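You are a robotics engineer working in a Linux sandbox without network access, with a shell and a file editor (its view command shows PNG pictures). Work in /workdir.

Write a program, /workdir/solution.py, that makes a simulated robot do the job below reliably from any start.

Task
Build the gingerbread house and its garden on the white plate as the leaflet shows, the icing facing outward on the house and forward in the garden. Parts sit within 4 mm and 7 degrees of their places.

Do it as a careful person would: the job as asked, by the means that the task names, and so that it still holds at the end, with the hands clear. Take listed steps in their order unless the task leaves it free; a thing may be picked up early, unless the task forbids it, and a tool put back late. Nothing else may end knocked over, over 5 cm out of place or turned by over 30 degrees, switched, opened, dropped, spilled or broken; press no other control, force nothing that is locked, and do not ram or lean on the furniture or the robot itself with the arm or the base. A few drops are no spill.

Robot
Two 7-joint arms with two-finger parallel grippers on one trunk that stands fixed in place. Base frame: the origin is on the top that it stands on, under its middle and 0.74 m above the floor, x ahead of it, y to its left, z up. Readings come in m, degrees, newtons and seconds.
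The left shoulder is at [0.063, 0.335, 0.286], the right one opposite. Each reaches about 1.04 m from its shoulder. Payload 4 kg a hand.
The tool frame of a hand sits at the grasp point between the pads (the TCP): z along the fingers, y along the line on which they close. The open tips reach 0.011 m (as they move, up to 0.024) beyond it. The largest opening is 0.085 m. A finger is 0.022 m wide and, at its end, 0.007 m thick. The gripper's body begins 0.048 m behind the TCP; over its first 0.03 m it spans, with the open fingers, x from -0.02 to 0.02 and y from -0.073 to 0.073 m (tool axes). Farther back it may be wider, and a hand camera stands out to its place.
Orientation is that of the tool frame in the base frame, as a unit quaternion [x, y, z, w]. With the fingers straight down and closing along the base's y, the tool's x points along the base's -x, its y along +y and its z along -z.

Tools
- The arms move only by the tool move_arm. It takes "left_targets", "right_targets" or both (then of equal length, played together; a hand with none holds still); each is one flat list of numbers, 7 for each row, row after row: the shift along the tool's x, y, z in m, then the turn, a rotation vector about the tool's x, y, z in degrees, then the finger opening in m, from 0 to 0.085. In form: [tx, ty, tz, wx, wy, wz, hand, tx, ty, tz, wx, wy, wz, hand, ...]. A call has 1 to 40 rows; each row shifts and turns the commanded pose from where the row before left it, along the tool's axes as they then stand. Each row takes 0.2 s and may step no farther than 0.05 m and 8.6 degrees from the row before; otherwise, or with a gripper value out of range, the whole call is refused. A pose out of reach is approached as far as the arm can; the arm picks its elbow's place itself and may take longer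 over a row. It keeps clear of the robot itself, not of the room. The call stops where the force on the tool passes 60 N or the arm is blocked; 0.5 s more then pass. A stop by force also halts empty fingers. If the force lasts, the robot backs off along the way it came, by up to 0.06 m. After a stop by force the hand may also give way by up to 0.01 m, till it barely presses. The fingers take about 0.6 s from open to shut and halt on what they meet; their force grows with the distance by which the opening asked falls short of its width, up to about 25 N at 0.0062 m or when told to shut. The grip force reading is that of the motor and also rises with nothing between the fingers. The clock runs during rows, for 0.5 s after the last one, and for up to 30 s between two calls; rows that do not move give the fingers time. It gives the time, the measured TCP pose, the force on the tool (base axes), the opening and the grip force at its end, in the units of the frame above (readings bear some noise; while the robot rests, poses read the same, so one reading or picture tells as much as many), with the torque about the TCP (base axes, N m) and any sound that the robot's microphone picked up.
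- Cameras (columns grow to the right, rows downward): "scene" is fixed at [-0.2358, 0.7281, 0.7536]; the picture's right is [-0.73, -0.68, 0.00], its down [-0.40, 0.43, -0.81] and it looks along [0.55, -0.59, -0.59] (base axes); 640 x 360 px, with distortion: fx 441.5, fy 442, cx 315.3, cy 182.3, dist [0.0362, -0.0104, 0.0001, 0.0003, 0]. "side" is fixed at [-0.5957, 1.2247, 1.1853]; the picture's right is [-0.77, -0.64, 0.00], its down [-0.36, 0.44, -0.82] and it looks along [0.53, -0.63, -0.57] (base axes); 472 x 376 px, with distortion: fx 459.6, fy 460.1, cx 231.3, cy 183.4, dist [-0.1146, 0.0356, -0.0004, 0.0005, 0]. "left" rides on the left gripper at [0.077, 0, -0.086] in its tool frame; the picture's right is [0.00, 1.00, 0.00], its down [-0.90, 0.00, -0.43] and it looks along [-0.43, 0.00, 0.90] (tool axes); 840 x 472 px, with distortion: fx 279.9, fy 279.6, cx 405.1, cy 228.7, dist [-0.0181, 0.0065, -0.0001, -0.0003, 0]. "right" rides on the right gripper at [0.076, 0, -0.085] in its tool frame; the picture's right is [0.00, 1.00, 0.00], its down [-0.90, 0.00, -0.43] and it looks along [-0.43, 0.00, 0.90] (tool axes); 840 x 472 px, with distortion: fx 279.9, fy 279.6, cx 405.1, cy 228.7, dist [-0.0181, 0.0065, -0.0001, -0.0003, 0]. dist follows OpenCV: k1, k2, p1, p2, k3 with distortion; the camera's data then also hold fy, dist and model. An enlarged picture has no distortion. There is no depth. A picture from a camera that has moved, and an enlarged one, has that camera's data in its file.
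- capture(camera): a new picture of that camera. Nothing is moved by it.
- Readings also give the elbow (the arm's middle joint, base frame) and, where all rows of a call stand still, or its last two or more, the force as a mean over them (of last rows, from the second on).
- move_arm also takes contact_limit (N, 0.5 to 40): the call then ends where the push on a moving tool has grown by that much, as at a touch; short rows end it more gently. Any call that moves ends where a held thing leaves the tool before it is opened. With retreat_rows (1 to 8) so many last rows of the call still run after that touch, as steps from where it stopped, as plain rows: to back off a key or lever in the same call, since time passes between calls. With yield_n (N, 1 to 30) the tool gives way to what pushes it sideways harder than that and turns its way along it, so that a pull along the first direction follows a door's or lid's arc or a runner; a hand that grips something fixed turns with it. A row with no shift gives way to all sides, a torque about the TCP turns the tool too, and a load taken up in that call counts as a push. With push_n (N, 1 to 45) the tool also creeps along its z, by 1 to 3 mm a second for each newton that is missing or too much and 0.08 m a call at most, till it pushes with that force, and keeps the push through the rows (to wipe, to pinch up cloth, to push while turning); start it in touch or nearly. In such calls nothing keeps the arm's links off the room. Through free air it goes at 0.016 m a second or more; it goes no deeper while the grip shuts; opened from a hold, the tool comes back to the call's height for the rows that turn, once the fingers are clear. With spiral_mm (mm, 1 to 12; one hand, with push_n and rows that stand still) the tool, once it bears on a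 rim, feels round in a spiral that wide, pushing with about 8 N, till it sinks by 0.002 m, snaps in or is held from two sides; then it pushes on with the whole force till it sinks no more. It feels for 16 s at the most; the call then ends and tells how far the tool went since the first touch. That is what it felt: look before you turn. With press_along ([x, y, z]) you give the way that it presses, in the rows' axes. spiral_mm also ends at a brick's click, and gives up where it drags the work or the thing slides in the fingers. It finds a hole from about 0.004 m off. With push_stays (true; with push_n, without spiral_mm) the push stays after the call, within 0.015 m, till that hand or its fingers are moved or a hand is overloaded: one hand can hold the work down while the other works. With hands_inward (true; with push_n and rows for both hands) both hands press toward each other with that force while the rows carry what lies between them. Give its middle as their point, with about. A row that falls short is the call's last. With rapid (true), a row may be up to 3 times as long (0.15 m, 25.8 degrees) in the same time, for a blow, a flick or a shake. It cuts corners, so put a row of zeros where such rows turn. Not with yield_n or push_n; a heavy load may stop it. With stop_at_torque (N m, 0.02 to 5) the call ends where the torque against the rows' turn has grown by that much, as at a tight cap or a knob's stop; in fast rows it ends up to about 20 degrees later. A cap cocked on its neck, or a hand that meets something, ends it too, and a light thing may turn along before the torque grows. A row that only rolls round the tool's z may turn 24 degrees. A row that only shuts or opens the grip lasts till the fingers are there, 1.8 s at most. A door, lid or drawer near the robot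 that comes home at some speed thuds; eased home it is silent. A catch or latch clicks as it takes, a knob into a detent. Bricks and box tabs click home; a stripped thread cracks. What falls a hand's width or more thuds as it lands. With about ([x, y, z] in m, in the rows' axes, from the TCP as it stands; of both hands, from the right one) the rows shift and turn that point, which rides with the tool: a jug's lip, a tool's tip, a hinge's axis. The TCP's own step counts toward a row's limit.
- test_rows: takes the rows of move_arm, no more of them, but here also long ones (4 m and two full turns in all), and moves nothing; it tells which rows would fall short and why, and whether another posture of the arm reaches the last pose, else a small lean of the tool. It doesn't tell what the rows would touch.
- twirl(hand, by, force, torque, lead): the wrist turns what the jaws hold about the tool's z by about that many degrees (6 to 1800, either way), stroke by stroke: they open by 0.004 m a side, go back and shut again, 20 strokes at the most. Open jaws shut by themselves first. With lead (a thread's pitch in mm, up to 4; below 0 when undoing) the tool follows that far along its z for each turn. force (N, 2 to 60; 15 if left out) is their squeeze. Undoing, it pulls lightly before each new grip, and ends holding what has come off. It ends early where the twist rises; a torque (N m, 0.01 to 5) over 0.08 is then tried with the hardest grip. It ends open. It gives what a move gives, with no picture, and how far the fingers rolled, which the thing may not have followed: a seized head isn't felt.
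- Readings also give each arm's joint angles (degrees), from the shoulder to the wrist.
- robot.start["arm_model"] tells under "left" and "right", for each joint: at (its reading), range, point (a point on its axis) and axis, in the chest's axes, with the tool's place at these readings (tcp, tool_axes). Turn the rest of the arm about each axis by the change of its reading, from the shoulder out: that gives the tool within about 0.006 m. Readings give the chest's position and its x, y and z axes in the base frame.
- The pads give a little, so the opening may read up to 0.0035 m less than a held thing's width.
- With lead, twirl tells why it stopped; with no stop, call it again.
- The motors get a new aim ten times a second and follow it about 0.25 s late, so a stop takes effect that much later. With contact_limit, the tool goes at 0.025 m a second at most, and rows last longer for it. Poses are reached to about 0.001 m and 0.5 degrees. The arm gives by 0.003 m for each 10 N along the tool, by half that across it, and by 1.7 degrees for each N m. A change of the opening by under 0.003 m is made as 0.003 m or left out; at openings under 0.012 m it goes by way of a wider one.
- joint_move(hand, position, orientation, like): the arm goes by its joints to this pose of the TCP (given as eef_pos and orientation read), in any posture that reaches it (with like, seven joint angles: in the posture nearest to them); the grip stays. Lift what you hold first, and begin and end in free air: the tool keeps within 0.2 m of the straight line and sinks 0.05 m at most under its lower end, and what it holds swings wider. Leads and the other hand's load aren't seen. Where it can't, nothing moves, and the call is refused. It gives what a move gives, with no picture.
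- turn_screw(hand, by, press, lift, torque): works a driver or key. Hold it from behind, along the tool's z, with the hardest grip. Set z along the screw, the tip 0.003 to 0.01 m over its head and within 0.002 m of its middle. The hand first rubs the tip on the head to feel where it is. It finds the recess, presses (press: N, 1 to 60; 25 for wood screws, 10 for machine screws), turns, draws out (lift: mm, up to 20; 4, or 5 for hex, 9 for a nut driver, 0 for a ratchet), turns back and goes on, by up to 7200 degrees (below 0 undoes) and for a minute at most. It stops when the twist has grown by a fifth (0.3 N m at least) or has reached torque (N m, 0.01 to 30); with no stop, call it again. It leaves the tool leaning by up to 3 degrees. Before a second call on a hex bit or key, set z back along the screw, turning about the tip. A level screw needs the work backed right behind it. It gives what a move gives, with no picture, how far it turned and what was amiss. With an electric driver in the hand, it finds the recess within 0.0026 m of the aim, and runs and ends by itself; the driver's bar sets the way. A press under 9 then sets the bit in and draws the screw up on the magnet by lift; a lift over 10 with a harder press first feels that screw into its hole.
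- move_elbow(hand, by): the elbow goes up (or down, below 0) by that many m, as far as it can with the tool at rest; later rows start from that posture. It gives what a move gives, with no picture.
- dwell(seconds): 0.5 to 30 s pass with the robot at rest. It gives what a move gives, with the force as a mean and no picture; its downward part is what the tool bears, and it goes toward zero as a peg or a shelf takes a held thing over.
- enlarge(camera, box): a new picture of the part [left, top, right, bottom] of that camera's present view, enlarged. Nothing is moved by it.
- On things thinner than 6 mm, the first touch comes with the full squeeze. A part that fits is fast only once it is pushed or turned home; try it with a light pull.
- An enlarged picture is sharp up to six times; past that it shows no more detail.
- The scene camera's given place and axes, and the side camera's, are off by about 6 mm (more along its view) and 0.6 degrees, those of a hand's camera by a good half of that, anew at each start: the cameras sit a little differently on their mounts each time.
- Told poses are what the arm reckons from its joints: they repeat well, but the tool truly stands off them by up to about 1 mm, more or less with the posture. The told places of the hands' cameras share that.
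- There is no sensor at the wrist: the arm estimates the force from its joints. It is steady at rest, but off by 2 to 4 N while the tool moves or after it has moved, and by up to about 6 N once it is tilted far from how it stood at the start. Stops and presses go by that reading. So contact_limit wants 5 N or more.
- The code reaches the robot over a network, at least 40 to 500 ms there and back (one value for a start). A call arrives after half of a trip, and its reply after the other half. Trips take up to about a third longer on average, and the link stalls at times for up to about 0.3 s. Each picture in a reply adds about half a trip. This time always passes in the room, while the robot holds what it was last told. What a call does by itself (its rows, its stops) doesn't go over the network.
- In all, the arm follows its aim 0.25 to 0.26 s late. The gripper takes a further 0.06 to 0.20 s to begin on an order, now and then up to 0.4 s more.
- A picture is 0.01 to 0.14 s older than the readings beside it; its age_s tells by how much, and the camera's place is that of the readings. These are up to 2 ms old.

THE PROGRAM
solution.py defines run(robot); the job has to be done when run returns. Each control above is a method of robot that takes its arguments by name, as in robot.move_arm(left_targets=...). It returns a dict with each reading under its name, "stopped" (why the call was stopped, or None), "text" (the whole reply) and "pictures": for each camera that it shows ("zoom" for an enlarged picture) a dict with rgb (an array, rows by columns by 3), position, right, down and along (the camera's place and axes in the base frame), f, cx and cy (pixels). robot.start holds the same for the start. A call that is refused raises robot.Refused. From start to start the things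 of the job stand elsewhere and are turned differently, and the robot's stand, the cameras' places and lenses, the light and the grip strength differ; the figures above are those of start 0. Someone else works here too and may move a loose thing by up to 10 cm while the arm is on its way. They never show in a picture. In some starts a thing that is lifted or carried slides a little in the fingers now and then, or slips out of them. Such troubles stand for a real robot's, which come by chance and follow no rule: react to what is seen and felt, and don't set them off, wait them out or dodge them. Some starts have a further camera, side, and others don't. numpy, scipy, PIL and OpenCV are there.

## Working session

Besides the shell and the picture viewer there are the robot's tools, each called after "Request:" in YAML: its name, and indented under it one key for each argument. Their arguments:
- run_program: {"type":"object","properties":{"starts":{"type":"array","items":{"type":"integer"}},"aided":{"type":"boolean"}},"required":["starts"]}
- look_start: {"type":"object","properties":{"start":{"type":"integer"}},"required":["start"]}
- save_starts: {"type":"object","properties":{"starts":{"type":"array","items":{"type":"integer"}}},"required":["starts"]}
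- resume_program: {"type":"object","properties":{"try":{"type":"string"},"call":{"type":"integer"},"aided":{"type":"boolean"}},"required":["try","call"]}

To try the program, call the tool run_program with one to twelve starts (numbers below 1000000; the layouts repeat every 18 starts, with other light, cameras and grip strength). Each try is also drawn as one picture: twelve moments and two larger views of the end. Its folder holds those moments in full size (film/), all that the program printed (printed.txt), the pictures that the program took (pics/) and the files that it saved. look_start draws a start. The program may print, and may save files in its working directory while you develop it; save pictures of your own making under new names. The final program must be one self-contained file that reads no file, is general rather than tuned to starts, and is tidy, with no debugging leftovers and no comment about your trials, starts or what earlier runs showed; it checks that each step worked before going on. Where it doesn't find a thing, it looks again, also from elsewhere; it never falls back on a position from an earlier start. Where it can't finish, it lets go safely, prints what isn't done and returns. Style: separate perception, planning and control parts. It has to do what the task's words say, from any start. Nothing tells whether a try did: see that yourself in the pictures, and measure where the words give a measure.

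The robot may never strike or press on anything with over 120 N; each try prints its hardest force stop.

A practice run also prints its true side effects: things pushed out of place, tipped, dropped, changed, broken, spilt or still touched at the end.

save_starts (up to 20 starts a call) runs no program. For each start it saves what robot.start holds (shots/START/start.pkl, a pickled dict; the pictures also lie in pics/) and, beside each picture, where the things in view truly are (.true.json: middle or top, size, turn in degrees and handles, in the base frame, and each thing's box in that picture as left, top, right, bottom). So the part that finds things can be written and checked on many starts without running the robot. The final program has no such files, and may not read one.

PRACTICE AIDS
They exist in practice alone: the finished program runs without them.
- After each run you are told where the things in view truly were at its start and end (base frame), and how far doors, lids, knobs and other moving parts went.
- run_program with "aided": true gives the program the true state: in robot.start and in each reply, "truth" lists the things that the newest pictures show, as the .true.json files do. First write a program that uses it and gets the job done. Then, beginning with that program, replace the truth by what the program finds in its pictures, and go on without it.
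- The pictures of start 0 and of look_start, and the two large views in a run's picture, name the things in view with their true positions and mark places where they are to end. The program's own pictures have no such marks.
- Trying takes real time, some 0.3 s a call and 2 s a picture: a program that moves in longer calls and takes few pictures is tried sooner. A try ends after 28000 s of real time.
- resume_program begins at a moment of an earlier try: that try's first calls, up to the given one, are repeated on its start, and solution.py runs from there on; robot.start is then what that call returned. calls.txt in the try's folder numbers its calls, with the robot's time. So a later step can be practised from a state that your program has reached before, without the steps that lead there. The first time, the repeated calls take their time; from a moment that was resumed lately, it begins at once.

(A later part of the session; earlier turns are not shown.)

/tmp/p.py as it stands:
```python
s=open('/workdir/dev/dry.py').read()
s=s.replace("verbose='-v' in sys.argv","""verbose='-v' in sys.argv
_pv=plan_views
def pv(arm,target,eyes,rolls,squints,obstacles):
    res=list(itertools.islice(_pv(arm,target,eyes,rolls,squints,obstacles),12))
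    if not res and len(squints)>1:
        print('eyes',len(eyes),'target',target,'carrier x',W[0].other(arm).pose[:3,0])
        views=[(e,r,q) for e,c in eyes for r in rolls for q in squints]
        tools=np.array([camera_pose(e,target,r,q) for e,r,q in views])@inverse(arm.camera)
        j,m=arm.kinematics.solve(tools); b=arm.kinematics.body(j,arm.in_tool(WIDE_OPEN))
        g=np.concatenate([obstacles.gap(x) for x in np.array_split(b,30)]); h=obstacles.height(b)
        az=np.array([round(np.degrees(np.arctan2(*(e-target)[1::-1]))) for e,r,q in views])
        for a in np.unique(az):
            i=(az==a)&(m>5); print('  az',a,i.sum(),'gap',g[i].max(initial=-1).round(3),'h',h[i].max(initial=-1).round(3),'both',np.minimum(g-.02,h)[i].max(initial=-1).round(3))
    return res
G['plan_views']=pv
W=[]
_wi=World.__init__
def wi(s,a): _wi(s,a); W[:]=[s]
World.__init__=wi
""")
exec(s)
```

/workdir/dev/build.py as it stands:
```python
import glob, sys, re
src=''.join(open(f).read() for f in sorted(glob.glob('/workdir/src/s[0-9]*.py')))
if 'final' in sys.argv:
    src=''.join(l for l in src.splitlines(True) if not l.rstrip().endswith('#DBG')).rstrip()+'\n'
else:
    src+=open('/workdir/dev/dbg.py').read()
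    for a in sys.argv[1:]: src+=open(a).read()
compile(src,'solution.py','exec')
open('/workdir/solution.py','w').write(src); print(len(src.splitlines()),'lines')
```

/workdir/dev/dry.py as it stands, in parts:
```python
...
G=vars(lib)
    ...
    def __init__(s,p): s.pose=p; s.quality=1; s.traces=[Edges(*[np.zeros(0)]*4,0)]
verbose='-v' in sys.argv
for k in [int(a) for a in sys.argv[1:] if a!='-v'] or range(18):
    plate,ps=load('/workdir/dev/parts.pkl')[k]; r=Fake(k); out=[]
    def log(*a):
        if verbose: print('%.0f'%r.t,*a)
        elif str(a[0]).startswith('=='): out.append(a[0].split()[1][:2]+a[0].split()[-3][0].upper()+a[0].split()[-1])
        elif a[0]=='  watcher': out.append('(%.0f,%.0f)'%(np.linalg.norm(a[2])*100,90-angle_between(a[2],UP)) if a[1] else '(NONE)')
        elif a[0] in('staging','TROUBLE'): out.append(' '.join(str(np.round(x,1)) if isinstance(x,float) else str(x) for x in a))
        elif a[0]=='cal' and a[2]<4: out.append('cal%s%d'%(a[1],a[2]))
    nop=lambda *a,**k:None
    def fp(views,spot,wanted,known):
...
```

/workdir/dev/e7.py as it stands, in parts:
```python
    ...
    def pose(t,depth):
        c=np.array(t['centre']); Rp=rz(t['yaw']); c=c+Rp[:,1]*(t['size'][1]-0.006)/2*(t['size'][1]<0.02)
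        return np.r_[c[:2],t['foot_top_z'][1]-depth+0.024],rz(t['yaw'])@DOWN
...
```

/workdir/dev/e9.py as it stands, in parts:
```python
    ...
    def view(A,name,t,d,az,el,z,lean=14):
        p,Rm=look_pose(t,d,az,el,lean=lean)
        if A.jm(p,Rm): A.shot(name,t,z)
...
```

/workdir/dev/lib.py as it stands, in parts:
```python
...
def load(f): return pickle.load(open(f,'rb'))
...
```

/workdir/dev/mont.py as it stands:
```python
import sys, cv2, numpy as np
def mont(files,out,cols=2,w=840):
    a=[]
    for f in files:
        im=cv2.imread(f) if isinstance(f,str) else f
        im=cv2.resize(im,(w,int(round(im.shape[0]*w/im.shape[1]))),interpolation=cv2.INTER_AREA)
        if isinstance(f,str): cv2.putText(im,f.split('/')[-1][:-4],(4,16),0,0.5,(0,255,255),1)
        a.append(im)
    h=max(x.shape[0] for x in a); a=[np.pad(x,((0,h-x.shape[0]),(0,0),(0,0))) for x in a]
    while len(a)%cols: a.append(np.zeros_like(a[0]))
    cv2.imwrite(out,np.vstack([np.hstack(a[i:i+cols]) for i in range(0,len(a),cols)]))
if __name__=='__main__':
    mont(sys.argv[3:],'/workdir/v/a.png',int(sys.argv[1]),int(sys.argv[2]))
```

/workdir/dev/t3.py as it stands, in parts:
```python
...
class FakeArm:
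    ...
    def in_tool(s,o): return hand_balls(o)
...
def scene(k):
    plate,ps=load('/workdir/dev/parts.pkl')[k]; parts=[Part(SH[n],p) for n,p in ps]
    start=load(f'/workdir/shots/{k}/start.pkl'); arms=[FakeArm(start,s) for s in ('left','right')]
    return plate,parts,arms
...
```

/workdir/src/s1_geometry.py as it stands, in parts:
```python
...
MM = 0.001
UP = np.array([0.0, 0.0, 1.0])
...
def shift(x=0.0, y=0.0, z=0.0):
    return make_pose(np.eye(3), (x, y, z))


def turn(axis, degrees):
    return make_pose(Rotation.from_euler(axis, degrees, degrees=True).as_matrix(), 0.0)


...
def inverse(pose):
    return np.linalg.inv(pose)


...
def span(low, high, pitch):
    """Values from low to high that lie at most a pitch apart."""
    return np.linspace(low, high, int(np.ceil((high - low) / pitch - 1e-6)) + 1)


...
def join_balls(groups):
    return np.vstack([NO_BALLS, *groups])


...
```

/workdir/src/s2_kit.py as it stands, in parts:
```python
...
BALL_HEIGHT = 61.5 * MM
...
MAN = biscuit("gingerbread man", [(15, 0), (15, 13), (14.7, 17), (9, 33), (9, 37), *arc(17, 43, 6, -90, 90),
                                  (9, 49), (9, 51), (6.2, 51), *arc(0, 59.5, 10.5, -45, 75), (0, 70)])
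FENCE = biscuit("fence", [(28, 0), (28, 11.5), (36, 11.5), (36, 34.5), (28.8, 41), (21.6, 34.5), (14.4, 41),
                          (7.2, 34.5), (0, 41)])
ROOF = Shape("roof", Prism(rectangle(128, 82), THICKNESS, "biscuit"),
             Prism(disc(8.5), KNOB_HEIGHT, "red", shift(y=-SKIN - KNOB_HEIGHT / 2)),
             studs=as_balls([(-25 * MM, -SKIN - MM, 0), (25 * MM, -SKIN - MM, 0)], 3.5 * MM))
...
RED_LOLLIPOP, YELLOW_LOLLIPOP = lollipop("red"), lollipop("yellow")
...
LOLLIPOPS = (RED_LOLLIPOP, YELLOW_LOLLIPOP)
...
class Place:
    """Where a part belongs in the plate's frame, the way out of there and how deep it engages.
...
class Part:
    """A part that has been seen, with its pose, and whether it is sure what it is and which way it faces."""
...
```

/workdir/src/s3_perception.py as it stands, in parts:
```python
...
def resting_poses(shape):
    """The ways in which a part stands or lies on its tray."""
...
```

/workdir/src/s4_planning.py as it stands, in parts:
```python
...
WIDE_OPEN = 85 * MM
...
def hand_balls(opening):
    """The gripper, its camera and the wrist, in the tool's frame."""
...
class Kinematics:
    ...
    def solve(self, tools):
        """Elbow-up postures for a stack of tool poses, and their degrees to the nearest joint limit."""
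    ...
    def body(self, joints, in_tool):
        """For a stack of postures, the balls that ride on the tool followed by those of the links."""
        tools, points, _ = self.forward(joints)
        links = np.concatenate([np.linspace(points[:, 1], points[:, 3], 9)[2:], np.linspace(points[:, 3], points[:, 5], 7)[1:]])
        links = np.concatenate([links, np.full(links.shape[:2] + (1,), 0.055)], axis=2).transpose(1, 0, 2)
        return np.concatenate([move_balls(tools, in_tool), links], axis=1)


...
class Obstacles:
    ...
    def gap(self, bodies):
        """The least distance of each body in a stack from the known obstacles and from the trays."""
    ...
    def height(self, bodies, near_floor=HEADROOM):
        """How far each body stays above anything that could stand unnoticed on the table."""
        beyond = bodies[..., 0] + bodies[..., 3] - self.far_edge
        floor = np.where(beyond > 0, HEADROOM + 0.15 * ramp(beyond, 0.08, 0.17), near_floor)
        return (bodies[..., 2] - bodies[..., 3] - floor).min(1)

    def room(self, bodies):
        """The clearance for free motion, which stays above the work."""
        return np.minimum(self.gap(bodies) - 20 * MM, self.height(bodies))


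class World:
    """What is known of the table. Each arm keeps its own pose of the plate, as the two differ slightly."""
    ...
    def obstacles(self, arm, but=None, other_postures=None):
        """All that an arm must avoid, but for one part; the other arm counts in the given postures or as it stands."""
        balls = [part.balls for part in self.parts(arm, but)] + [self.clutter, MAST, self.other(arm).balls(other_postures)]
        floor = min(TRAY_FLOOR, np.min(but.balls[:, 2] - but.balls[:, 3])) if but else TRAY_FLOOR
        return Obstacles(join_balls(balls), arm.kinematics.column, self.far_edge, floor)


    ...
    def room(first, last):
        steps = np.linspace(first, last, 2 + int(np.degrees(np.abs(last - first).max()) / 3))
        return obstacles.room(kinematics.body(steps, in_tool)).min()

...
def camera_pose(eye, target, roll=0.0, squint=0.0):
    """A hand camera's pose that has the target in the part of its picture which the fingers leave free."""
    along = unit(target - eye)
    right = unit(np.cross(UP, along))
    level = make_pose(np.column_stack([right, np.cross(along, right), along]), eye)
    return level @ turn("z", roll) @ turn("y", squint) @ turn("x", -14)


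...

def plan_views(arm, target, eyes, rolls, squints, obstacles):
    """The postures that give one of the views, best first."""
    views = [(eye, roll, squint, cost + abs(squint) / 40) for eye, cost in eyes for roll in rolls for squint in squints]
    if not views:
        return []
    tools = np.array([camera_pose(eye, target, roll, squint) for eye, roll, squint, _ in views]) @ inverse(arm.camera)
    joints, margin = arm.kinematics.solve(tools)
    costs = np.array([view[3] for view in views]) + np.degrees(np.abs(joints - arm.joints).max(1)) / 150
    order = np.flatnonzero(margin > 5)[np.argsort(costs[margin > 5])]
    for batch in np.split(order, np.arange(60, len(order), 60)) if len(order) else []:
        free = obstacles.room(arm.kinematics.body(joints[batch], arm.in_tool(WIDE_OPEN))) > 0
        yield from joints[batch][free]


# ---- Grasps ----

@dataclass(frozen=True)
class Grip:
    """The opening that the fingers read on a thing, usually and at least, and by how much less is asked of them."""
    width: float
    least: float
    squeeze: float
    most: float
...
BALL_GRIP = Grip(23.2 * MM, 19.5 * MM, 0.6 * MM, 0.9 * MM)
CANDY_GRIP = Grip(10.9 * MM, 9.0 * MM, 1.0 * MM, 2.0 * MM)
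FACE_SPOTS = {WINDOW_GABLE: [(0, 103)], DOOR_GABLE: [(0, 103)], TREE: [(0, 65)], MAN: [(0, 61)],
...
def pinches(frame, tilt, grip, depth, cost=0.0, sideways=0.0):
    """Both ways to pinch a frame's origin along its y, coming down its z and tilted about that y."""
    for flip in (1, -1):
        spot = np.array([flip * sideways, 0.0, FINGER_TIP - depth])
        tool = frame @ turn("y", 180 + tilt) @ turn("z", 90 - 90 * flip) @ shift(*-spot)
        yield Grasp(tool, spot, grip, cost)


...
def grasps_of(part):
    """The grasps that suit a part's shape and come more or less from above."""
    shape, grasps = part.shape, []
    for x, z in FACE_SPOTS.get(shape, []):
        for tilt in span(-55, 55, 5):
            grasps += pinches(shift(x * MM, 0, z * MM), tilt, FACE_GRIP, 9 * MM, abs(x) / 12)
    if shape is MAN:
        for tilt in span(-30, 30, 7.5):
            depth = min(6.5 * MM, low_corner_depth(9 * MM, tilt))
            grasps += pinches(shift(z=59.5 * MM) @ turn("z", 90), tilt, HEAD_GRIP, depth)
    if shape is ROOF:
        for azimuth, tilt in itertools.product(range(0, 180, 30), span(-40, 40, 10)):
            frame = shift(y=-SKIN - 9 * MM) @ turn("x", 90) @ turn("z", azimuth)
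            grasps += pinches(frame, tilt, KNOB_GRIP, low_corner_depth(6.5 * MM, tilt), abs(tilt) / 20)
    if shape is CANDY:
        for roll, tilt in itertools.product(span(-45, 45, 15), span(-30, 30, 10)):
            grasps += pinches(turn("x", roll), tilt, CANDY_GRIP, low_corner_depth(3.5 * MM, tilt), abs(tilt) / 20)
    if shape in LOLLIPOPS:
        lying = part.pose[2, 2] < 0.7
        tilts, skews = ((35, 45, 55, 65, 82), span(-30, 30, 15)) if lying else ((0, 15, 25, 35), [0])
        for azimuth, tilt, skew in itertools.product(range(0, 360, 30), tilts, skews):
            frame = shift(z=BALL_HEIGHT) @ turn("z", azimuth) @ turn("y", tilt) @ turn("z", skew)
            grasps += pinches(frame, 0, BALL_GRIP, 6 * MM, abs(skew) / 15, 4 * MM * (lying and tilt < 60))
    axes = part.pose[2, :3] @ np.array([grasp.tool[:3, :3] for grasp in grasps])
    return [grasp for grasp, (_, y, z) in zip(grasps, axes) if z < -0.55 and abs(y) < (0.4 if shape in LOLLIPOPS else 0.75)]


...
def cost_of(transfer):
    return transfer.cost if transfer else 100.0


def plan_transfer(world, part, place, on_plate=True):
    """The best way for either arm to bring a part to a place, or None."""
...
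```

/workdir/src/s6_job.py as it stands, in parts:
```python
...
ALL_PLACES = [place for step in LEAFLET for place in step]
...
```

```bash
cd /workdir/dev; PYTHONPATH=. python3 /tmp/p.py 2 5 2>&1 | head -90
```

```text
Traceback (most recent call last):
  File "/tmp/p.py", line 22, in <module>
    exec(s)
    ~~~~^^^
  File "<string>", line 1, in <module>
  File "/workdir/dev/lib.py", line 4, in <module>
    for _f in sorted(glob.glob(_d+'s[0-9]*.py')): exec(compile(open(_f).read(),_f,'exec'))
                                                  ~~~~^^^^^^^^^^^^^^^^^^^^^^^^^^^^^^^^^^^^
  File "/workdir/dev/../src/s1_geometry.py", line 12, in <module>
    import cv2
ModuleNotFoundError: No module named 'cv2'
```

```bash
cd /workdir/dev; cp /tmp/p.py p.py; python3 p.py 2 5 2>&1 | head -90
```

```text
2 wiL1.2 (33,48) siR1.6 (33,28) siL3.7 (26,38) doL0.3 (NONE) roR4.2 (NONE) roR4.5 (26,28) caL4.2 (26,28) trR0.2 (26,38) trR0.4 (26,38) yeL0.3 (26,38) reR9.3 (33,28) feL2.9 (33,48) feR3.2 (33,48) giR1.5 (33,38) | sim 1041 calls 502 pics 173 cpu 25
no way was found to bring the red lollipop to its place
5 wiL1.3 (NONE) siR1.6 (26,38) siL3.8 (33,28) doL0.3 (NONE) roR4.3 (33,38) roR4.5 (26,28) caR4.2 (26,28) trR0.2 (33,48) trR1.2 (26,38) yeL0.4 (26,38) staging 100.0 100.0 100.0 TROUBLE no way was found to bring the red lollipop to its place | sim 768 calls 360 pics 125 cpu 39
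```

```bash
cd /workdir/dev; cat > p.py <<'EOF'
s=open('/workdir/dev/dry.py').read()
s=s.replace("verbose='-v' in sys.argv","""verbose='-v' in sys.argv
_pr=plan_route
def pr(k,a,b,it,ob):
    t0=time.time(); r=_pr(k,a,b,it,ob)
    if r is None:
        st=np.linspace(a,b,12); bd=k.body(st,it)
        print('fail %.1fs'%(time.time()-t0),np.degrees(a).round(),np.degrees(b).round(),'gap',(ob.gap(bd)*1e3).round(),'h',(ob.height(bd)*1e3).round().min())
    return r
G['plan_route']=pr
""")
exec(s)
EOF
python3 p.py 2 2>&1 | head -60
```

```text
fail 0.2s [-35.   5.   0.  80.   0.  95.   1.] [ 96.  31.   0. 111.  50.  70.  38.] gap [ 40.  40.  40.  40.  40.  40.  -5. -87. -56. -39.  -8.  40.] h 31.0
fail 0.3s [-35.   5.   0.  80.   0.  95.   1.] [110.   9.   0. 136.  59.  60.  42.] gap [ 40.  40.  40.  40.  40.  40.  -5. -12.  -3.   9.  40.  40.] h 74.0
fail 0.3s [-35.   5.   0.  80.   0.  95.   1.] [91. 39.  0. 95. 42. 81. 39.] gap [ 40.  40.  40.  40.  40.  40.  10. -69. -70. -38.  -6.  37.] h 31.0
fail 0.2s [-35.   5.   0.  80.   0.  95. -30.] [112.   3.   0. 126.  42.  63.  59.] gap [ 40.  40.  40.  40.  40.  40.  -6. -58. -68. -25.  -6.  27.] h 104.0
fail 0.3s [-35.   5.   0.  80.   0.  95. -30.] [105.  44.   0.  79.  32.  96. 136.] gap [ 40.  40.  40.  40.  40.  40.  21. -61. -76. -15. -11.  26.] h 31.0
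fail 0.2s [-35.   5.   0.  80.   0.  95. -30.] [105.  39.   0.  84.  32.  95.  36.] gap [ 40.  40.  40.  40.  40.  40.  20. -59. -79. -40.   6.  37.] h 74.0
fail 0.2s [-35.   5.   0.  80.   0.  95. -30.] [141.  27.   0. 134.  36.  76.  22.] gap [ 40.  40.  40.  40.  40. -10. -96. -34.  27. -24. -20.  40.] h 23.0
fail 0.2s [-35.   5.   0.  80.   0.  95. -30.] [120.   2.   0. 134.  45.  61. -54.] gap [ 40.  40.  40.  40.  40.  40. -24. -48. -50. -28.  12.  34.] h 57.0
fail 0.2s [-35.   5.   0.  80.   0.  95. -30.] [112.  -8.   0. 136.  46.  55.  69.] gap [ 40.  40.  40.  40.  40.  40.  -6. -54. -34. -17.  -6.  40.] h 104.0
fail 0.3s [-35.   5.   0.  80.   0.  95. -30.] [163.  21.   0. 137.  39.  76. -81.] gap [ 40.  40.  40.  40.  40. -65. -57. -17.  -5. -13.   6.  22.] h 39.0
fail 0.3s [-35.   5.   0.  80.   0.  95. -30.] [164.  16.   0. 137.  39.  77.  20.] gap [ 40.  40.  40.  40.  40. -66. -53.  12.   4.  -3.  40.  40.] h 57.0
fail 0.3s [-35.   5.   0.  80.   0.  95. -30.] [104.  28.   0.  96.  32.  81. 149.] gap [ 40.  40.  40.  40.  40.  40.  23. -56. -76. -38. -11.  29.] h 57.0
fail 0.2s [-35.   5.   0.  80.   0.  95. -30.] [111.  -8.   0. 139.  62.  41.  51.] gap [ 40.  40.  40.  40.  40.  40.  12. -50. -51. -36.  -7.  40.] h 97.0
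fail 0.3s [-35.   5.   0.  80.   0.  95. -30.] [169.  56.   0. 128.  37.  91. -91.] gap [ 40.  40.  40.  40.  30. -73. -50.   5. -68. -41.  -9.  40.] h 10.0
fail 0.1s [-35.   5.   0.  80.   0.  95. -30.] [98. 30.  0. 90. 20. 98. 50.] gap [ 40.  40.  40.  40.  40.  40.  38. -27. -95. -56.  -6.  30.] h 98.0
fail 0.3s [-35.   5.   0.  80.  -0.  95.  25.] [149.  37.   0. 135.  47.  76. 100.] gap [ 40.  40.  40.  32.  -5. -57. -92. -12.  17. -68.   6.  23.] h 15.0
fail 0.2s [-35.   5.   0.  80.  -0.  95.  25.] [103.  41.   0.  94.  40.  95.  32.] gap [ 40.  40.  40.  40.  40.  27.  -5. -29. -86. -93. -44.  37.] h 42.0
fail 0.3s [-35.   5.   0.  80.  -0.  95.  25.] [139.  15.   0. 134.  47.  79.  26.] gap [ 40.  40.  40.  22. -16. -49. -72. -51. -20.  -4.   2.  40.] h 75.0
fail 0.3s [-35.   5.   0.  80.  -0.  95.  25.] [140.  13.   0. 139.  36.  83.  28.] gap [ 40.  40.  40.   6. -30. -74. -86. -38.  14.  24.  25.  39.] h 75.0
fail 0.3s [-35.   5.   0.  80.  -0.  95.  25.] [150.  53.   0. 134.  48.  91.  84.] gap [ 40.  40.  40.  32.  -1. -53. -85. -14. -14. -72.   3.  22.] h 29.0
fail 0.3s [-35.   5.   0.  80.  -0.  95.  25.] [158.  31.   0. 128.  37.  85. 107.] gap [ 40.  40.  40.   6. -32. -57. -84. -13.  -5. -63.  25.  40.] h 46.0
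fail 0.2s [-35.   5.   0.  80.  -0.  95.  25.] [168.   2.   0. 139.  34.  88.  25.] gap [ 40.  40.  18. -34. -63. -94. -45.  29.  40.  40.  32.  32.] h 108.0
fail 0.1s [-35.   5.   0.  80.  -0.  95.  25.] [107.  41.   0.  83.  37. 103.  35.] gap [ 40.  40.  40.  40.  40.  23.  -8. -23. -75. -83. -40.  24.] h 75.0
fail 0.2s [-35.   5.   0.  80.  -0.  95.  25.] [148.  13.   0. 125.  38.  89.  29.] gap [ 40.  40.  40.  -0. -50. -43. -80. -40.  16.  -9.  -4.  31.] h 108.0
fail 0.3s [-35.   5.   0.  80.  -0.  95.  25.] [140.  20.   0. 135.  49.  75. 118.] gap [ 40.  40.  40.  30.  -2. -40. -91. -42.   7.  -4.  -8.  31.] h 51.0
fail 0.3s [-35.   5.   0.  80.  -0.  95.  25.] [151.  18.   0. 129.  31.  72. 125.] gap [ 40.  40.  40.   7. -38. -68. -92. -29.  34. -33.   9.  40.] h 22.0
fail 0.2s [-35.   5.   0.  80.  -0.  95.  25.] [160.  47.   0. 128.  39.  98.  93.] gap [ 40.  40.  40.   5. -35. -55. -69.   3. -28. -46.  29.  40.] h 61.0
fail 0.2s [-35.   5.   0.  80.   0.  95. 121.] [109.  18.   0. 139.  57.  61.  25.] gap [ 40.  40.  40.  40.  24. -44. -90. -64. -27. -24.   6.  31.] h 29.0
fail 0.3s [ -35.    5.    0.   80.    0.   95. -142.] [156.  28.   0. 128.  33.  79.  15.] gap [ 40.  40.  40.  40.  40. -17. -83. -39. -16. -64.  20.  34.] h 24.0
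fail 0.3s [ -35.    5.    0.   80.    0.   95. -142.] [148.  12.   0. 131.  34.  77.  27.] gap [ 40.  40.  40.  40.  40.  -9. -69. -60. -42.  -8.   6.  36.] h 75.0
fail 0.3s [ -35.    5.    0.   80.    0.   95. -142.] [144.  32.   0. 119.  19.  88.  20.] gap [ 40.  40.  40.  40.  40.  -0. -62. -62. -15. -48. -40.  40.] h 23.0
fail 0.3s [ -35.    5.    0.   80.    0.   95. -142.] [162.  26.   0. 117.  27.  89.  19.] gap [ 40.  40.  40.  40.  40. -22. -85. -40.  -6. -61.  13.  40.] h 57.0
2 wiL1.2 (33,48) siR1.6 (33,28) siL3.7 (26,38) doL0.3 (NONE) roR4.2 (NONE) roR4.5 (26,28) caL4.2 (26,28) trR0.2 (26,38) trR0.4 (26,38) yeL0.3 (26,38) reR9.3 (33,28) feL2.9 (33,48) feR3.2 (33,48) giR1.5 (33,38) | sim 1041 calls 502 pics 173 cpu 25
```

```bash
cd /workdir; python3 - <<'EOF'
s=open('src/s4_planning.py').read()
a=s.index('def plan_views('); b=s.index('# ---- Grasps')
s=s[:a]+'''def plan_views(arm, target, eyes, rolls, squints, obstacles):
    """The postures that give one of the views: best first, and last those to which the straight way is blocked."""
    def free(postures):
        return obstacles.room(arm.kinematics.body(postures, arm.in_tool(arm.opening))) > 0 if len(postures) else []

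    views = [(eye, roll, squint, cost + abs(squint) / 40) for eye, cost in eyes for roll in rolls for squint in squints]
    if not views:
        return
    tools = np.array([camera_pose(eye, target, roll, squint) for eye, roll, squint, _ in views]) @ inverse(arm.camera)
    joints, margin = arm.kinematics.solve(tools)
    costs = np.array([view[3] for view in views]) + np.degrees(np.abs(joints - arm.joints).max(1)) / 90
    joints, blocked = joints[margin > 5][np.argsort(costs[margin > 5])], []
    for batch in np.split(joints, range(40, len(joints), 40)):
        for posture in batch[free(batch)]:
            if free(np.linspace(arm.joints, posture, 8)[3:-1]).all():
                yield posture
            else:
                blocked.append(posture)
    yield from blocked


'''+s[b:]
open('src/s4_planning.py','w').write(s)
EOF
cd dev; cat > p.py <<'EOF'
from lib import *
import t3
from t3 import scene
class FA(t3.FakeArm):
    def balls(s,q=None): return join_balls([s.kinematics.body(s.joints[None],hand_balls(WIDE_OPEN))[0],s.kinematics.column])
for k in (5,10,16):
    plate,parts,_=scene(k); start=load(f'/workdir/shots/{k}/start.pkl'); arms=[FA(start,s) for s in ('left','right')]
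    w=World(arms); w.plates={a:plate for a in arms}; i=[p.shape for p in ALL_PLACES].index(RED_LOLLIPOP); place=ALL_PLACES[i]
    w.built={p:p.pose for p in ALL_PLACES[:i]}; w.loose=[p for p in parts if p.shape in (FENCE,MAN,RED_LOLLIPOP)]; w.vacant=[p.centre for p in parts if p.shape is ROOF]
    w.far_edge=max(p.balls[:,0].max() for p in parts); red=[p for p in parts if p.shape is RED_LOLLIPOP][0]
    lying = resting_poses(red.shape)[1]
    for spot in w.vacant:
        stages = [shift(*spot[:2]) @ turn("z", yaw) @ shift(x=-BALL_HEIGHT / 2) @ lying for yaw in range(0, 360, 30)]
        print(k,spot,np.array([cost_of(plan_transfer(w, Part(red.shape, stage), place)) for stage in stages]).round())
        print('   ',np.array([cost_of(plan_transfer(w, red, Place(red.shape, stage,UP,0),False)) for stage in stages]).round())
    gs=grasps_of(red); print(len(gs), red.pose)
EOF
python3 p.py
```

```text
5 [0.41 0.25 0.01] [21. 17. 17. 14. 13. 10. 10. 10.  9. 14. 16. 18.]
    [100. 100. 100. 100. 100. 100. 100. 100. 100. 100. 100. 100.]
5 [0.27 0.25 0.01] [ 10.  11.  11. 100. 100. 100. 100.  10.  11.  11.  10.  10.]
    [100. 100. 100. 100. 100. 100. 100. 100. 100. 100. 100. 100.]
78 [[ 0.06  0.92  0.39  0.28]
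 [-0.13  0.39 -0.91 -0.23]
 [-0.99 -0.    0.15  0.01]
 [ 0.    0.    0.    1.  ]]
10 [0.36 0.2  0.01] [19. 18. 17. 16. 14. 10.  9.  9. 12. 14. 17. 17.]
    [13. 13. 12. 11.  9.  7.  7.  7.  7. 10.  9.  9.]
10 [0.22 0.2  0.01] [ 10.  11.  12.  14. 100. 100.   9.   9.  12.  13.  10.  10.]
    [ 11.  10.  11.  12. 100. 100. 100.  11.  10.  11.  11.  12.]
78 [[-0.08 -0.84 -0.53  0.27]
 [ 0.13 -0.54  0.84 -0.33]
 [-0.99 -0.    0.15  0.01]
 [ 0.    0.    0.    1.  ]]
16 [0.41 0.25 0.01] [23. 19. 18. 16. 13. 10.  9.  9. 11. 13. 15. 18.]
    [100. 100. 100. 100. 100. 100. 100. 100. 100. 100. 100. 100.]
16 [0.27 0.25 0.01] [ 10.  12.  12. 100. 100. 100.  17.   9.  12.  12.   9.   9.]
    [100. 100. 100. 100. 100. 100. 100. 100. 100. 100. 100. 100.]
78 [[-0.15 -0.02 -0.99  0.31]
 [ 0.   -1.    0.02 -0.37]
 [-0.99 -0.    0.15  0.01]
 [ 0.    0.    0.    1.  ]]
```

```bash
cd /workdir; python3 - <<'EOF'
s=open('src/s4_planning.py').read()
a=s.index('    if shape in LOLLIPOPS:\n        lying'); b=s.index('    axes = part.pose[2, :3]')
s=s[:a]+'''    if shape in LOLLIPOPS and part.pose[2, 2] > 0.7:
        for azimuth, tilt in itertools.product(range(0, 360, 30), (0, 15, 25, 35)):
            grasps += pinches(shift(z=BALL_HEIGHT) @ turn("z", azimuth), tilt, BALL_GRIP, 6 * MM)
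    elif shape in LOLLIPOPS:
        for azimuth, tilt, skew in itertools.product(range(0, 360, 15), (35, 45, 55, 65, 82, 97, 112), span(-30, 30, 15)):
            frame = turn("z", azimuth) @ turn("y", tilt) @ turn("z", skew)
            grasps += pinches(shift(z=BALL_HEIGHT) @ frame, 0, BALL_GRIP, 5 * MM, abs(skew) / 15, 4 * MM * (tilt < 60))
            if tilt > 80 and skew == 0:
                grasps += pinches(shift(z=35 * MM) @ frame, 0, STICK_GRIP, 3 * MM, 3.0)
'''+s[b:]
s=s.replace("CANDY_GRIP = ","STICK_GRIP = Grip(5.8 * MM, 4.5 * MM, 0.4 * MM, 0.9 * MM)\nCANDY_GRIP = ")
open('src/s4_planning.py','w').write(s)
EOF
cd dev; (python3 dry.py 0 1 2 3 4 5 6 7 8 > /tmp/t3a.txt 2>&1 &) ; python3 dry.py 9 10 11 12 13 14 15 16 17 > /tmp/t3b.txt 2>&1; sleep 15; cat /tmp/t3a.txt /tmp/t3b.txt
```

```text
0 wiL1.2 (26,38) siR3.5 (33,28) siR6.6 (33,38) doL0.3 (33,48) roR4.0 (33,28) roL5.2 (33,28) caL4.1 (26,28) trL2.0 (26,38) trR2.0 (26,38) yeL1.1 (33,28) staging 14.7 6.9 8.4 reR8.2 (26,38) feL2.9 (26,48) feL4.3 (33,48) giR7.0 (33,28) | sim 1030 calls 518 pics 185 cpu 54
1 wiL1.3 (26,38) siR1.5 (26,38) siR3.2 (33,48) doL0.2 (26,38) roR4.2 (26,28) roR4.6 (26,38) caR2.8 (26,28) trR1.5 (26,38) trR2.6 (33,28) yeL1.0 (33,28) reL9.7 (26,48) feL3.3 (33,48) feL3.7 (33,48) giR1.0 (26,38) | sim 981 calls 479 pics 183 cpu 19
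2 wiL1.2 (33,48) siR1.6 (33,28) siL3.7 (33,28) doL0.3 (33,48) roR4.2 (33,58) roR4.5 (26,28) caL4.2 (26,28) trR0.2 (26,38) trR0.4 (33,48) yeL0.3 (26,38) reR9.1 (26,38) feL2.9 (33,48) feR3.2 (33,28) giR1.5 (33,38) | sim 999 calls 501 pics 183 cpu 18
3 wiL1.0 (26,38) siR0.7 (26,38) siL3.6 (33,38) doL0.7 (26,38) roR4.4 (26,28) roR4.8 (26,38) caR7.7 (26,28) trR0.2 (26,38) trR0.4 (33,28) yeL1.0 (33,28) staging 11.1 4.7 10.3 reR11.1 (40,38) feL3.0 (26,38) feL3.1 (33,28) giR1.4 (26,38) | sim 974 calls 494 pics 183 cpu 50
4 wiL1.2 (33,58) siR1.3 (33,28) siL3.7 (26,38) doL0.3 (33,48) roR4.3 (26,28) roR4.3 (33,28) caR3.8 (26,28) trR0.2 (33,48) trR0.2 (33,48) yeL1.2 (40,28) reR8.6 (33,28) feL3.1 (33,48) feR3.5 (33,48) giR1.1 (26,38) | sim 935 calls 484 pics 183 cpu 18
5 wiL1.3 (33,48) siR1.6 (26,38) siL3.8 (33,28) doL0.3 (26,38) roR4.3 (33,38) roR4.5 (26,48) caR4.2 (26,28) trR0.2 (33,48) trR1.2 (33,58) yeL0.4 (26,38) staging 100.0 9.3 8.8 reL8.6 (26,38) feL2.9 (33,48) feR3.0 (33,48) giR1.4 (33,28) | sim 991 calls 502 pics 185 cpu 53
6 wiL0.9 (26,38) siR1.8 (33,48) siR3.2 (26,38) doL0.6 (33,28) roR4.2 (26,28) roR4.3 (26,28) caR3.3 (26,28) trR0.2 (26,38) trR0.2 (33,28) yeL1.0 (33,38) staging 12.1 5.2 8.7 reL8.3 (33,28) feL3.4 (33,28) feL4.3 (26,38) giR0.8 (26,38) | sim 1011 calls 511 pics 185 cpu 53
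7 wiL1.3 (33,48) siR4.0 (26,38) siR5.5 (26,38) doL0.4 (26,38) roR4.2 (33,38) roL5.0 (33,28) caR3.9 (26,28) trR1.8 (33,48) trR1.9 (33,48) yeL1.2 (33,48) staging 13.3 4.0 8.3 reR8.2 (33,28) feL2.8 (33,48) feL3.9 (33,48) giR1.4 (40,38) | sim 1021 calls 504 pics 185 cpu 47
8 wiL1.1 (26,38) siR1.1 (33,28) siL3.5 (33,28) doL0.4 (33,38) roR4.6 (33,28) roR4.9 (26,28) caR3.7 (26,28) trR0.5 (26,38) trL0.6 (26,38) yeL2.0 (33,28) reR8.8 (33,48) feL3.7 (33,48) feL3.8 (26,38) giR1.2 (33,28) | sim 973 calls 483 pics 183 cpu 17
9 wiL1.2 (33,48) siR1.3 (33,28) siL3.7 (26,38) doL0.3 (26,38) roR4.2 (26,28) roR4.3 (33,58) caR3.6 (26,28) trR0.1 (26,38) trR0.2 (26,38) yeL0.2 (26,38) staging 12.2 4.5 8.3 reR8.2 (26,38) feL3.0 (33,48) feR3.1 (33,28) giR1.1 (33,28) | sim 965 calls 504 pics 185 cpu 54
10 wiL1.1 (26,38) siR3.9 (33,28) siR5.7 (33,28) doL0.5 (26,38) roR4.2 (33,28) roL5.1 (33,28) caR3.9 (26,28) trR2.1 (26,38) trL3.3 (26,38) yeL1.1 (26,38) staging 100.0 7.0 8.6 reR8.2 (33,48) feL3.4 (33,48) feL3.8 (33,48) giR1.1 (26,38) | sim 1030 calls 519 pics 185 cpu 51
11 wiL1.1 (26,38) siR3.7 (33,28) siR5.7 (33,28) doL0.4 (26,38) roR4.2 (33,28) roL5.2 (33,28) caR3.7 (26,28) trL3.3 (33,28) trR3.4 (26,38) yeL1.5 (33,28) staging 15.3 4.6 8.4 reR8.3 (33,28) feL3.8 (33,48) feL3.8 (26,38) giR1.2 (40,38) | sim 1025 calls 510 pics 185 cpu 54
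12 wiL1.3 (33,58) siR1.7 (26,38) siR3.5 (33,28) doL0.2 (26,38) roR4.2 (40,28) roR4.3 (26,38) caR2.9 (26,28) trR0.4 (40,58) trR0.5 (33,38) yeL1.2 (33,28) staging 17.1 4.1 8.4 reR8.2 (40,38) feL3.2 (33,48) feL3.5 (33,48) giR0.7 (26,38) | sim 984 calls 494 pics 185 cpu 56
13 wiL1.1 (26,38) siR2.9 (26,38) siL11.5 (40,58) doL0.7 (26,38) roR4.0 (26,28) roR4.7 (33,38) caR4.1 (26,38) trR2.0 (26,38) trR2.9 (33,28) yeL1.1 (33,28) staging 12.8 4.5 8.8 reL8.4 (26,38) feL3.5 (26,38) feL3.9 (26,38) giR0.9 (33,48) | sim 1050 calls 516 pics 185 cpu 49
14 wiL1.2 (26,38) siR1.7 (33,28) siR3.3 (26,38) doL0.3 (33,48) roR4.1 (40,28) roR4.8 (26,28) caR3.5 (26,28) trR0.2 (26,38) trR0.2 (33,48) yeL1.2 (33,28) staging 11.5 4.3 8.3 reR8.2 (33,38) feL2.8 (33,48) feL3.9 (33,48) giR1.2 (40,38) | sim 1013 calls 504 pics 185 cpu 52
15 wiL1.0 (26,38) siR0.8 (26,38) siR2.8 (26,38) doL0.6 (26,38) roR4.3 (26,28) roL4.7 (26,38) caR2.8 (26,28) trR2.0 (26,38) trR2.0 (40,28) yeR1.0 (33,28) staging 20.3 3.6 8.5 reL8.2 (33,38) feL3.6 (26,38) feR3.7 (33,48) giR0.6 (26,38) | sim 1027 calls 505 pics 185 cpu 61
16 wiL1.2 (33,48) siR1.2 (33,28) siL3.7 (26,38) doL0.4 (26,38) roR4.1 (33,28) roR4.5 (26,38) caR4.3 (26,28) trR0.2 (26,38) trR0.2 (26,38) yeL0.3 (26,38) staging 100.0 4.7 8.2 reR8.0 (26,38) feL2.9 (33,48) feR3.2 (33,28) giR1.5 (33,38) | sim 973 calls 508 pics 185 cpu 56
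17 wiL1.0 (26,38) siR2.2 (26,38) siL3.5 (26,38) doL0.5 (33,28) roR4.3 (26,28) roR4.3 (26,28) caR2.9 (26,28) trR1.2 (26,38) trR1.2 (26,38) yeL0.5 (26,38) staging 17.2 4.8 10.6 reR10.4 (26,38) feL2.9 (33,28) feL3.2 (33,28) giR1.6 (26,38) | sim 991 calls 508 pics 185 cpu 47
```

```bash
cd /workdir; python3 dev/build.py
```

```text
1697 lines
```

Request:
run_program:
  starts: [2,4]
  aided: true

```text
start 2: the program ran to its end; ended at 845 s after 537 calls; force stops 0; side effects: gb red is still touched; picture: runs/014_start2/film.png
truly, at the start (base frame, m): building plate middle [0.262, -0.007, 0.008], turned -86.0 degrees; door gable middle [0.368, 0.384, 0.063], turned -90.0 degrees; window gable middle [0.443, 0.384, 0.063], turned -90.0 degrees; side wall biscuit middle [0.299, 0.384, 0.037], turned -90.0 degrees; side wall biscuit middle [0.234, 0.384, 0.037], turned -90.0 degrees; biscuit tree middle [0.407, -0.244, 0.043], turned -98.0 degrees; biscuit tree middle [0.395, -0.329, 0.043], turned -98.0 degrees; gingerbread man middle [0.382, -0.413, 0.04], turned -98.0 degrees; biscuit fence middle [0.23, -0.223, 0.026], turned -98.0 degrees; biscuit fence middle [0.314, -0.236, 0.026], turned -98.0 degrees; roof biscuit middle [0.411, 0.249, 0.016], turned -90.0 degrees; roof biscuit middle [0.267, 0.249, 0.016], turned -90.0 degrees; candy stick middle [0.249, -0.403, 0.021], turned -98.0 degrees; red lollipop middle [0.258, -0.36, 0.014], turned 82.0 degrees; yellow lollipop middle [0.225, -0.324, 0.042], turned -98.0 degrees; yellow t-shirt middle [0.589, 0.03, 0.04], its own corners (two of the hem, then the upper outer ends) [[0.508, 0.035, 0.007], [0.584, 0.053, 0.006], [0.605, -0.068, 0.006], [0.528, 0.103, 0.008]], the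 middle of its top edge [0.681, -0.023, 0.007], 17% lying open
truly, at the end (base frame, m): building plate middle [0.262, -0.007, 0.008], turned -86.0 degrees; door gable middle [0.242, -0.008, 0.063], turned -86.0 degrees; window gable middle [0.337, -0.002, 0.063], turned 94.0 degrees; side wall biscuit middle [0.293, -0.051, 0.037], turned 4.0 degrees; side wall biscuit middle [0.287, 0.042, 0.037], turned -176.0 degrees; biscuit tree middle [0.317, -0.099, 0.043], turned -85.0 degrees; biscuit tree middle [0.304, 0.093, 0.043], turned -85.0 degrees; gingerbread man middle [0.382, -0.412, 0.04], turned -98.0 degrees; biscuit fence middle [0.23, -0.223, 0.026], turned -98.0 degrees; biscuit fence middle [0.314, -0.235, 0.026], turned -98.0 degrees; roof biscuit middle [0.292, -0.043, 0.099], turned 94.0 degrees; roof biscuit middle [0.287, 0.033, 0.099], turned -86.0 degrees; candy stick middle [0.291, -0.005, 0.126], turned -86.0 degrees; red lollipop middle [0.254, -0.371, 0.013], turned -157.0 degrees; yellow lollipop middle [0.248, -0.106, 0.042], turned -100.0 degrees; blue biscuit tray middle [0.302, -0.314, 0.01], turned -98.0 degrees
the fingers met something beside the red lollipop

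start 4: the program ran to its end; ended at 582 s after 415 calls; force stops 0; side effects: gb roof1 is still touched; gb stick is still touched; picture: runs/014_start4/film.png
truly, at the start (base frame, m): building plate middle [0.309, -0.017, 0.008], turned -87.0 degrees; door gable middle [0.368, 0.384, 0.063], turned -90.0 degrees; window gable middle [0.443, 0.384, 0.063], turned -90.0 degrees; side wall biscuit middle [0.299, 0.384, 0.037], turned -90.0 degrees; side wall biscuit middle [0.234, 0.384, 0.037], turned -90.0 degrees; biscuit tree middle [0.394, -0.231, 0.043], turned -91.0 degrees; biscuit tree middle [0.393, -0.316, 0.043], turned -91.0 degrees; gingerbread man middle [0.393, -0.401, 0.04], turned -91.0 degrees; biscuit fence middle [0.215, -0.234, 0.026], turned -91.0 degrees; biscuit fence middle [0.3, -0.235, 0.026], turned -91.0 degrees; roof biscuit middle [0.411, 0.249, 0.016], turned -90.0 degrees; roof biscuit middle [0.267, 0.249, 0.016], turned -90.0 degrees; candy stick middle [0.259, -0.409, 0.021], turned -91.0 degrees; red lollipop middle [0.331, -0.34, 0.014], turned -19.0 degrees; yellow lollipop middle [0.224, -0.334, 0.042], turned -91.0 degrees; yellow t-shirt middle [0.589, 0.03, 0.04], its own corners (two of the hem, then the upper outer ends) [[0.508, 0.035, 0.007], [0.584, 0.053, 0.006], [0.605, -0.068, 0.006], [0.528, 0.103, 0.008]], the middle of its top edge [0.681, -0.023, 0.007], 17% lying open
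truly, at the end (base frame, m): building plate middle [0.309, -0.017, 0.008], turned -87.0 degrees; door gable middle [0.29, -0.018, 0.063], turned -87.0 degrees; window gable middle [0.385, -0.014, 0.063], turned 93.0 degrees; side wall biscuit middle [0.339, -0.062, 0.037], turned 3.0 degrees; side wall biscuit middle [0.335, 0.03, 0.037], turned -178.0 degrees; biscuit tree middle [0.394, -0.231, 0.043], turned -90.0 degrees; biscuit tree middle [0.393, -0.316, 0.043], turned -90.0 degrees; gingerbread man middle [0.393, -0.401, 0.04], turned -90.0 degrees; biscuit fence middle [0.215, -0.234, 0.026], turned -90.0 degrees; biscuit fence middle [0.3, -0.235, 0.026], turned -90.0 degrees; roof biscuit middle [0.335, 0.022, 0.099], turned -87.0 degrees; roof biscuit middle [0.339, -0.054, 0.099], turned -87.0 degrees; candy stick middle [0.337, -0.015, 0.129], turned -87.0 degrees; red lollipop middle [0.319, -0.334, 0.014], turned 86.0 degrees; yellow lollipop middle [0.224, -0.334, 0.042], turned -90.0 degrees; small washing basket middle [0.58, 0.02, 0.043], turned -90.0 degrees
the candy stick does not go into its place
```

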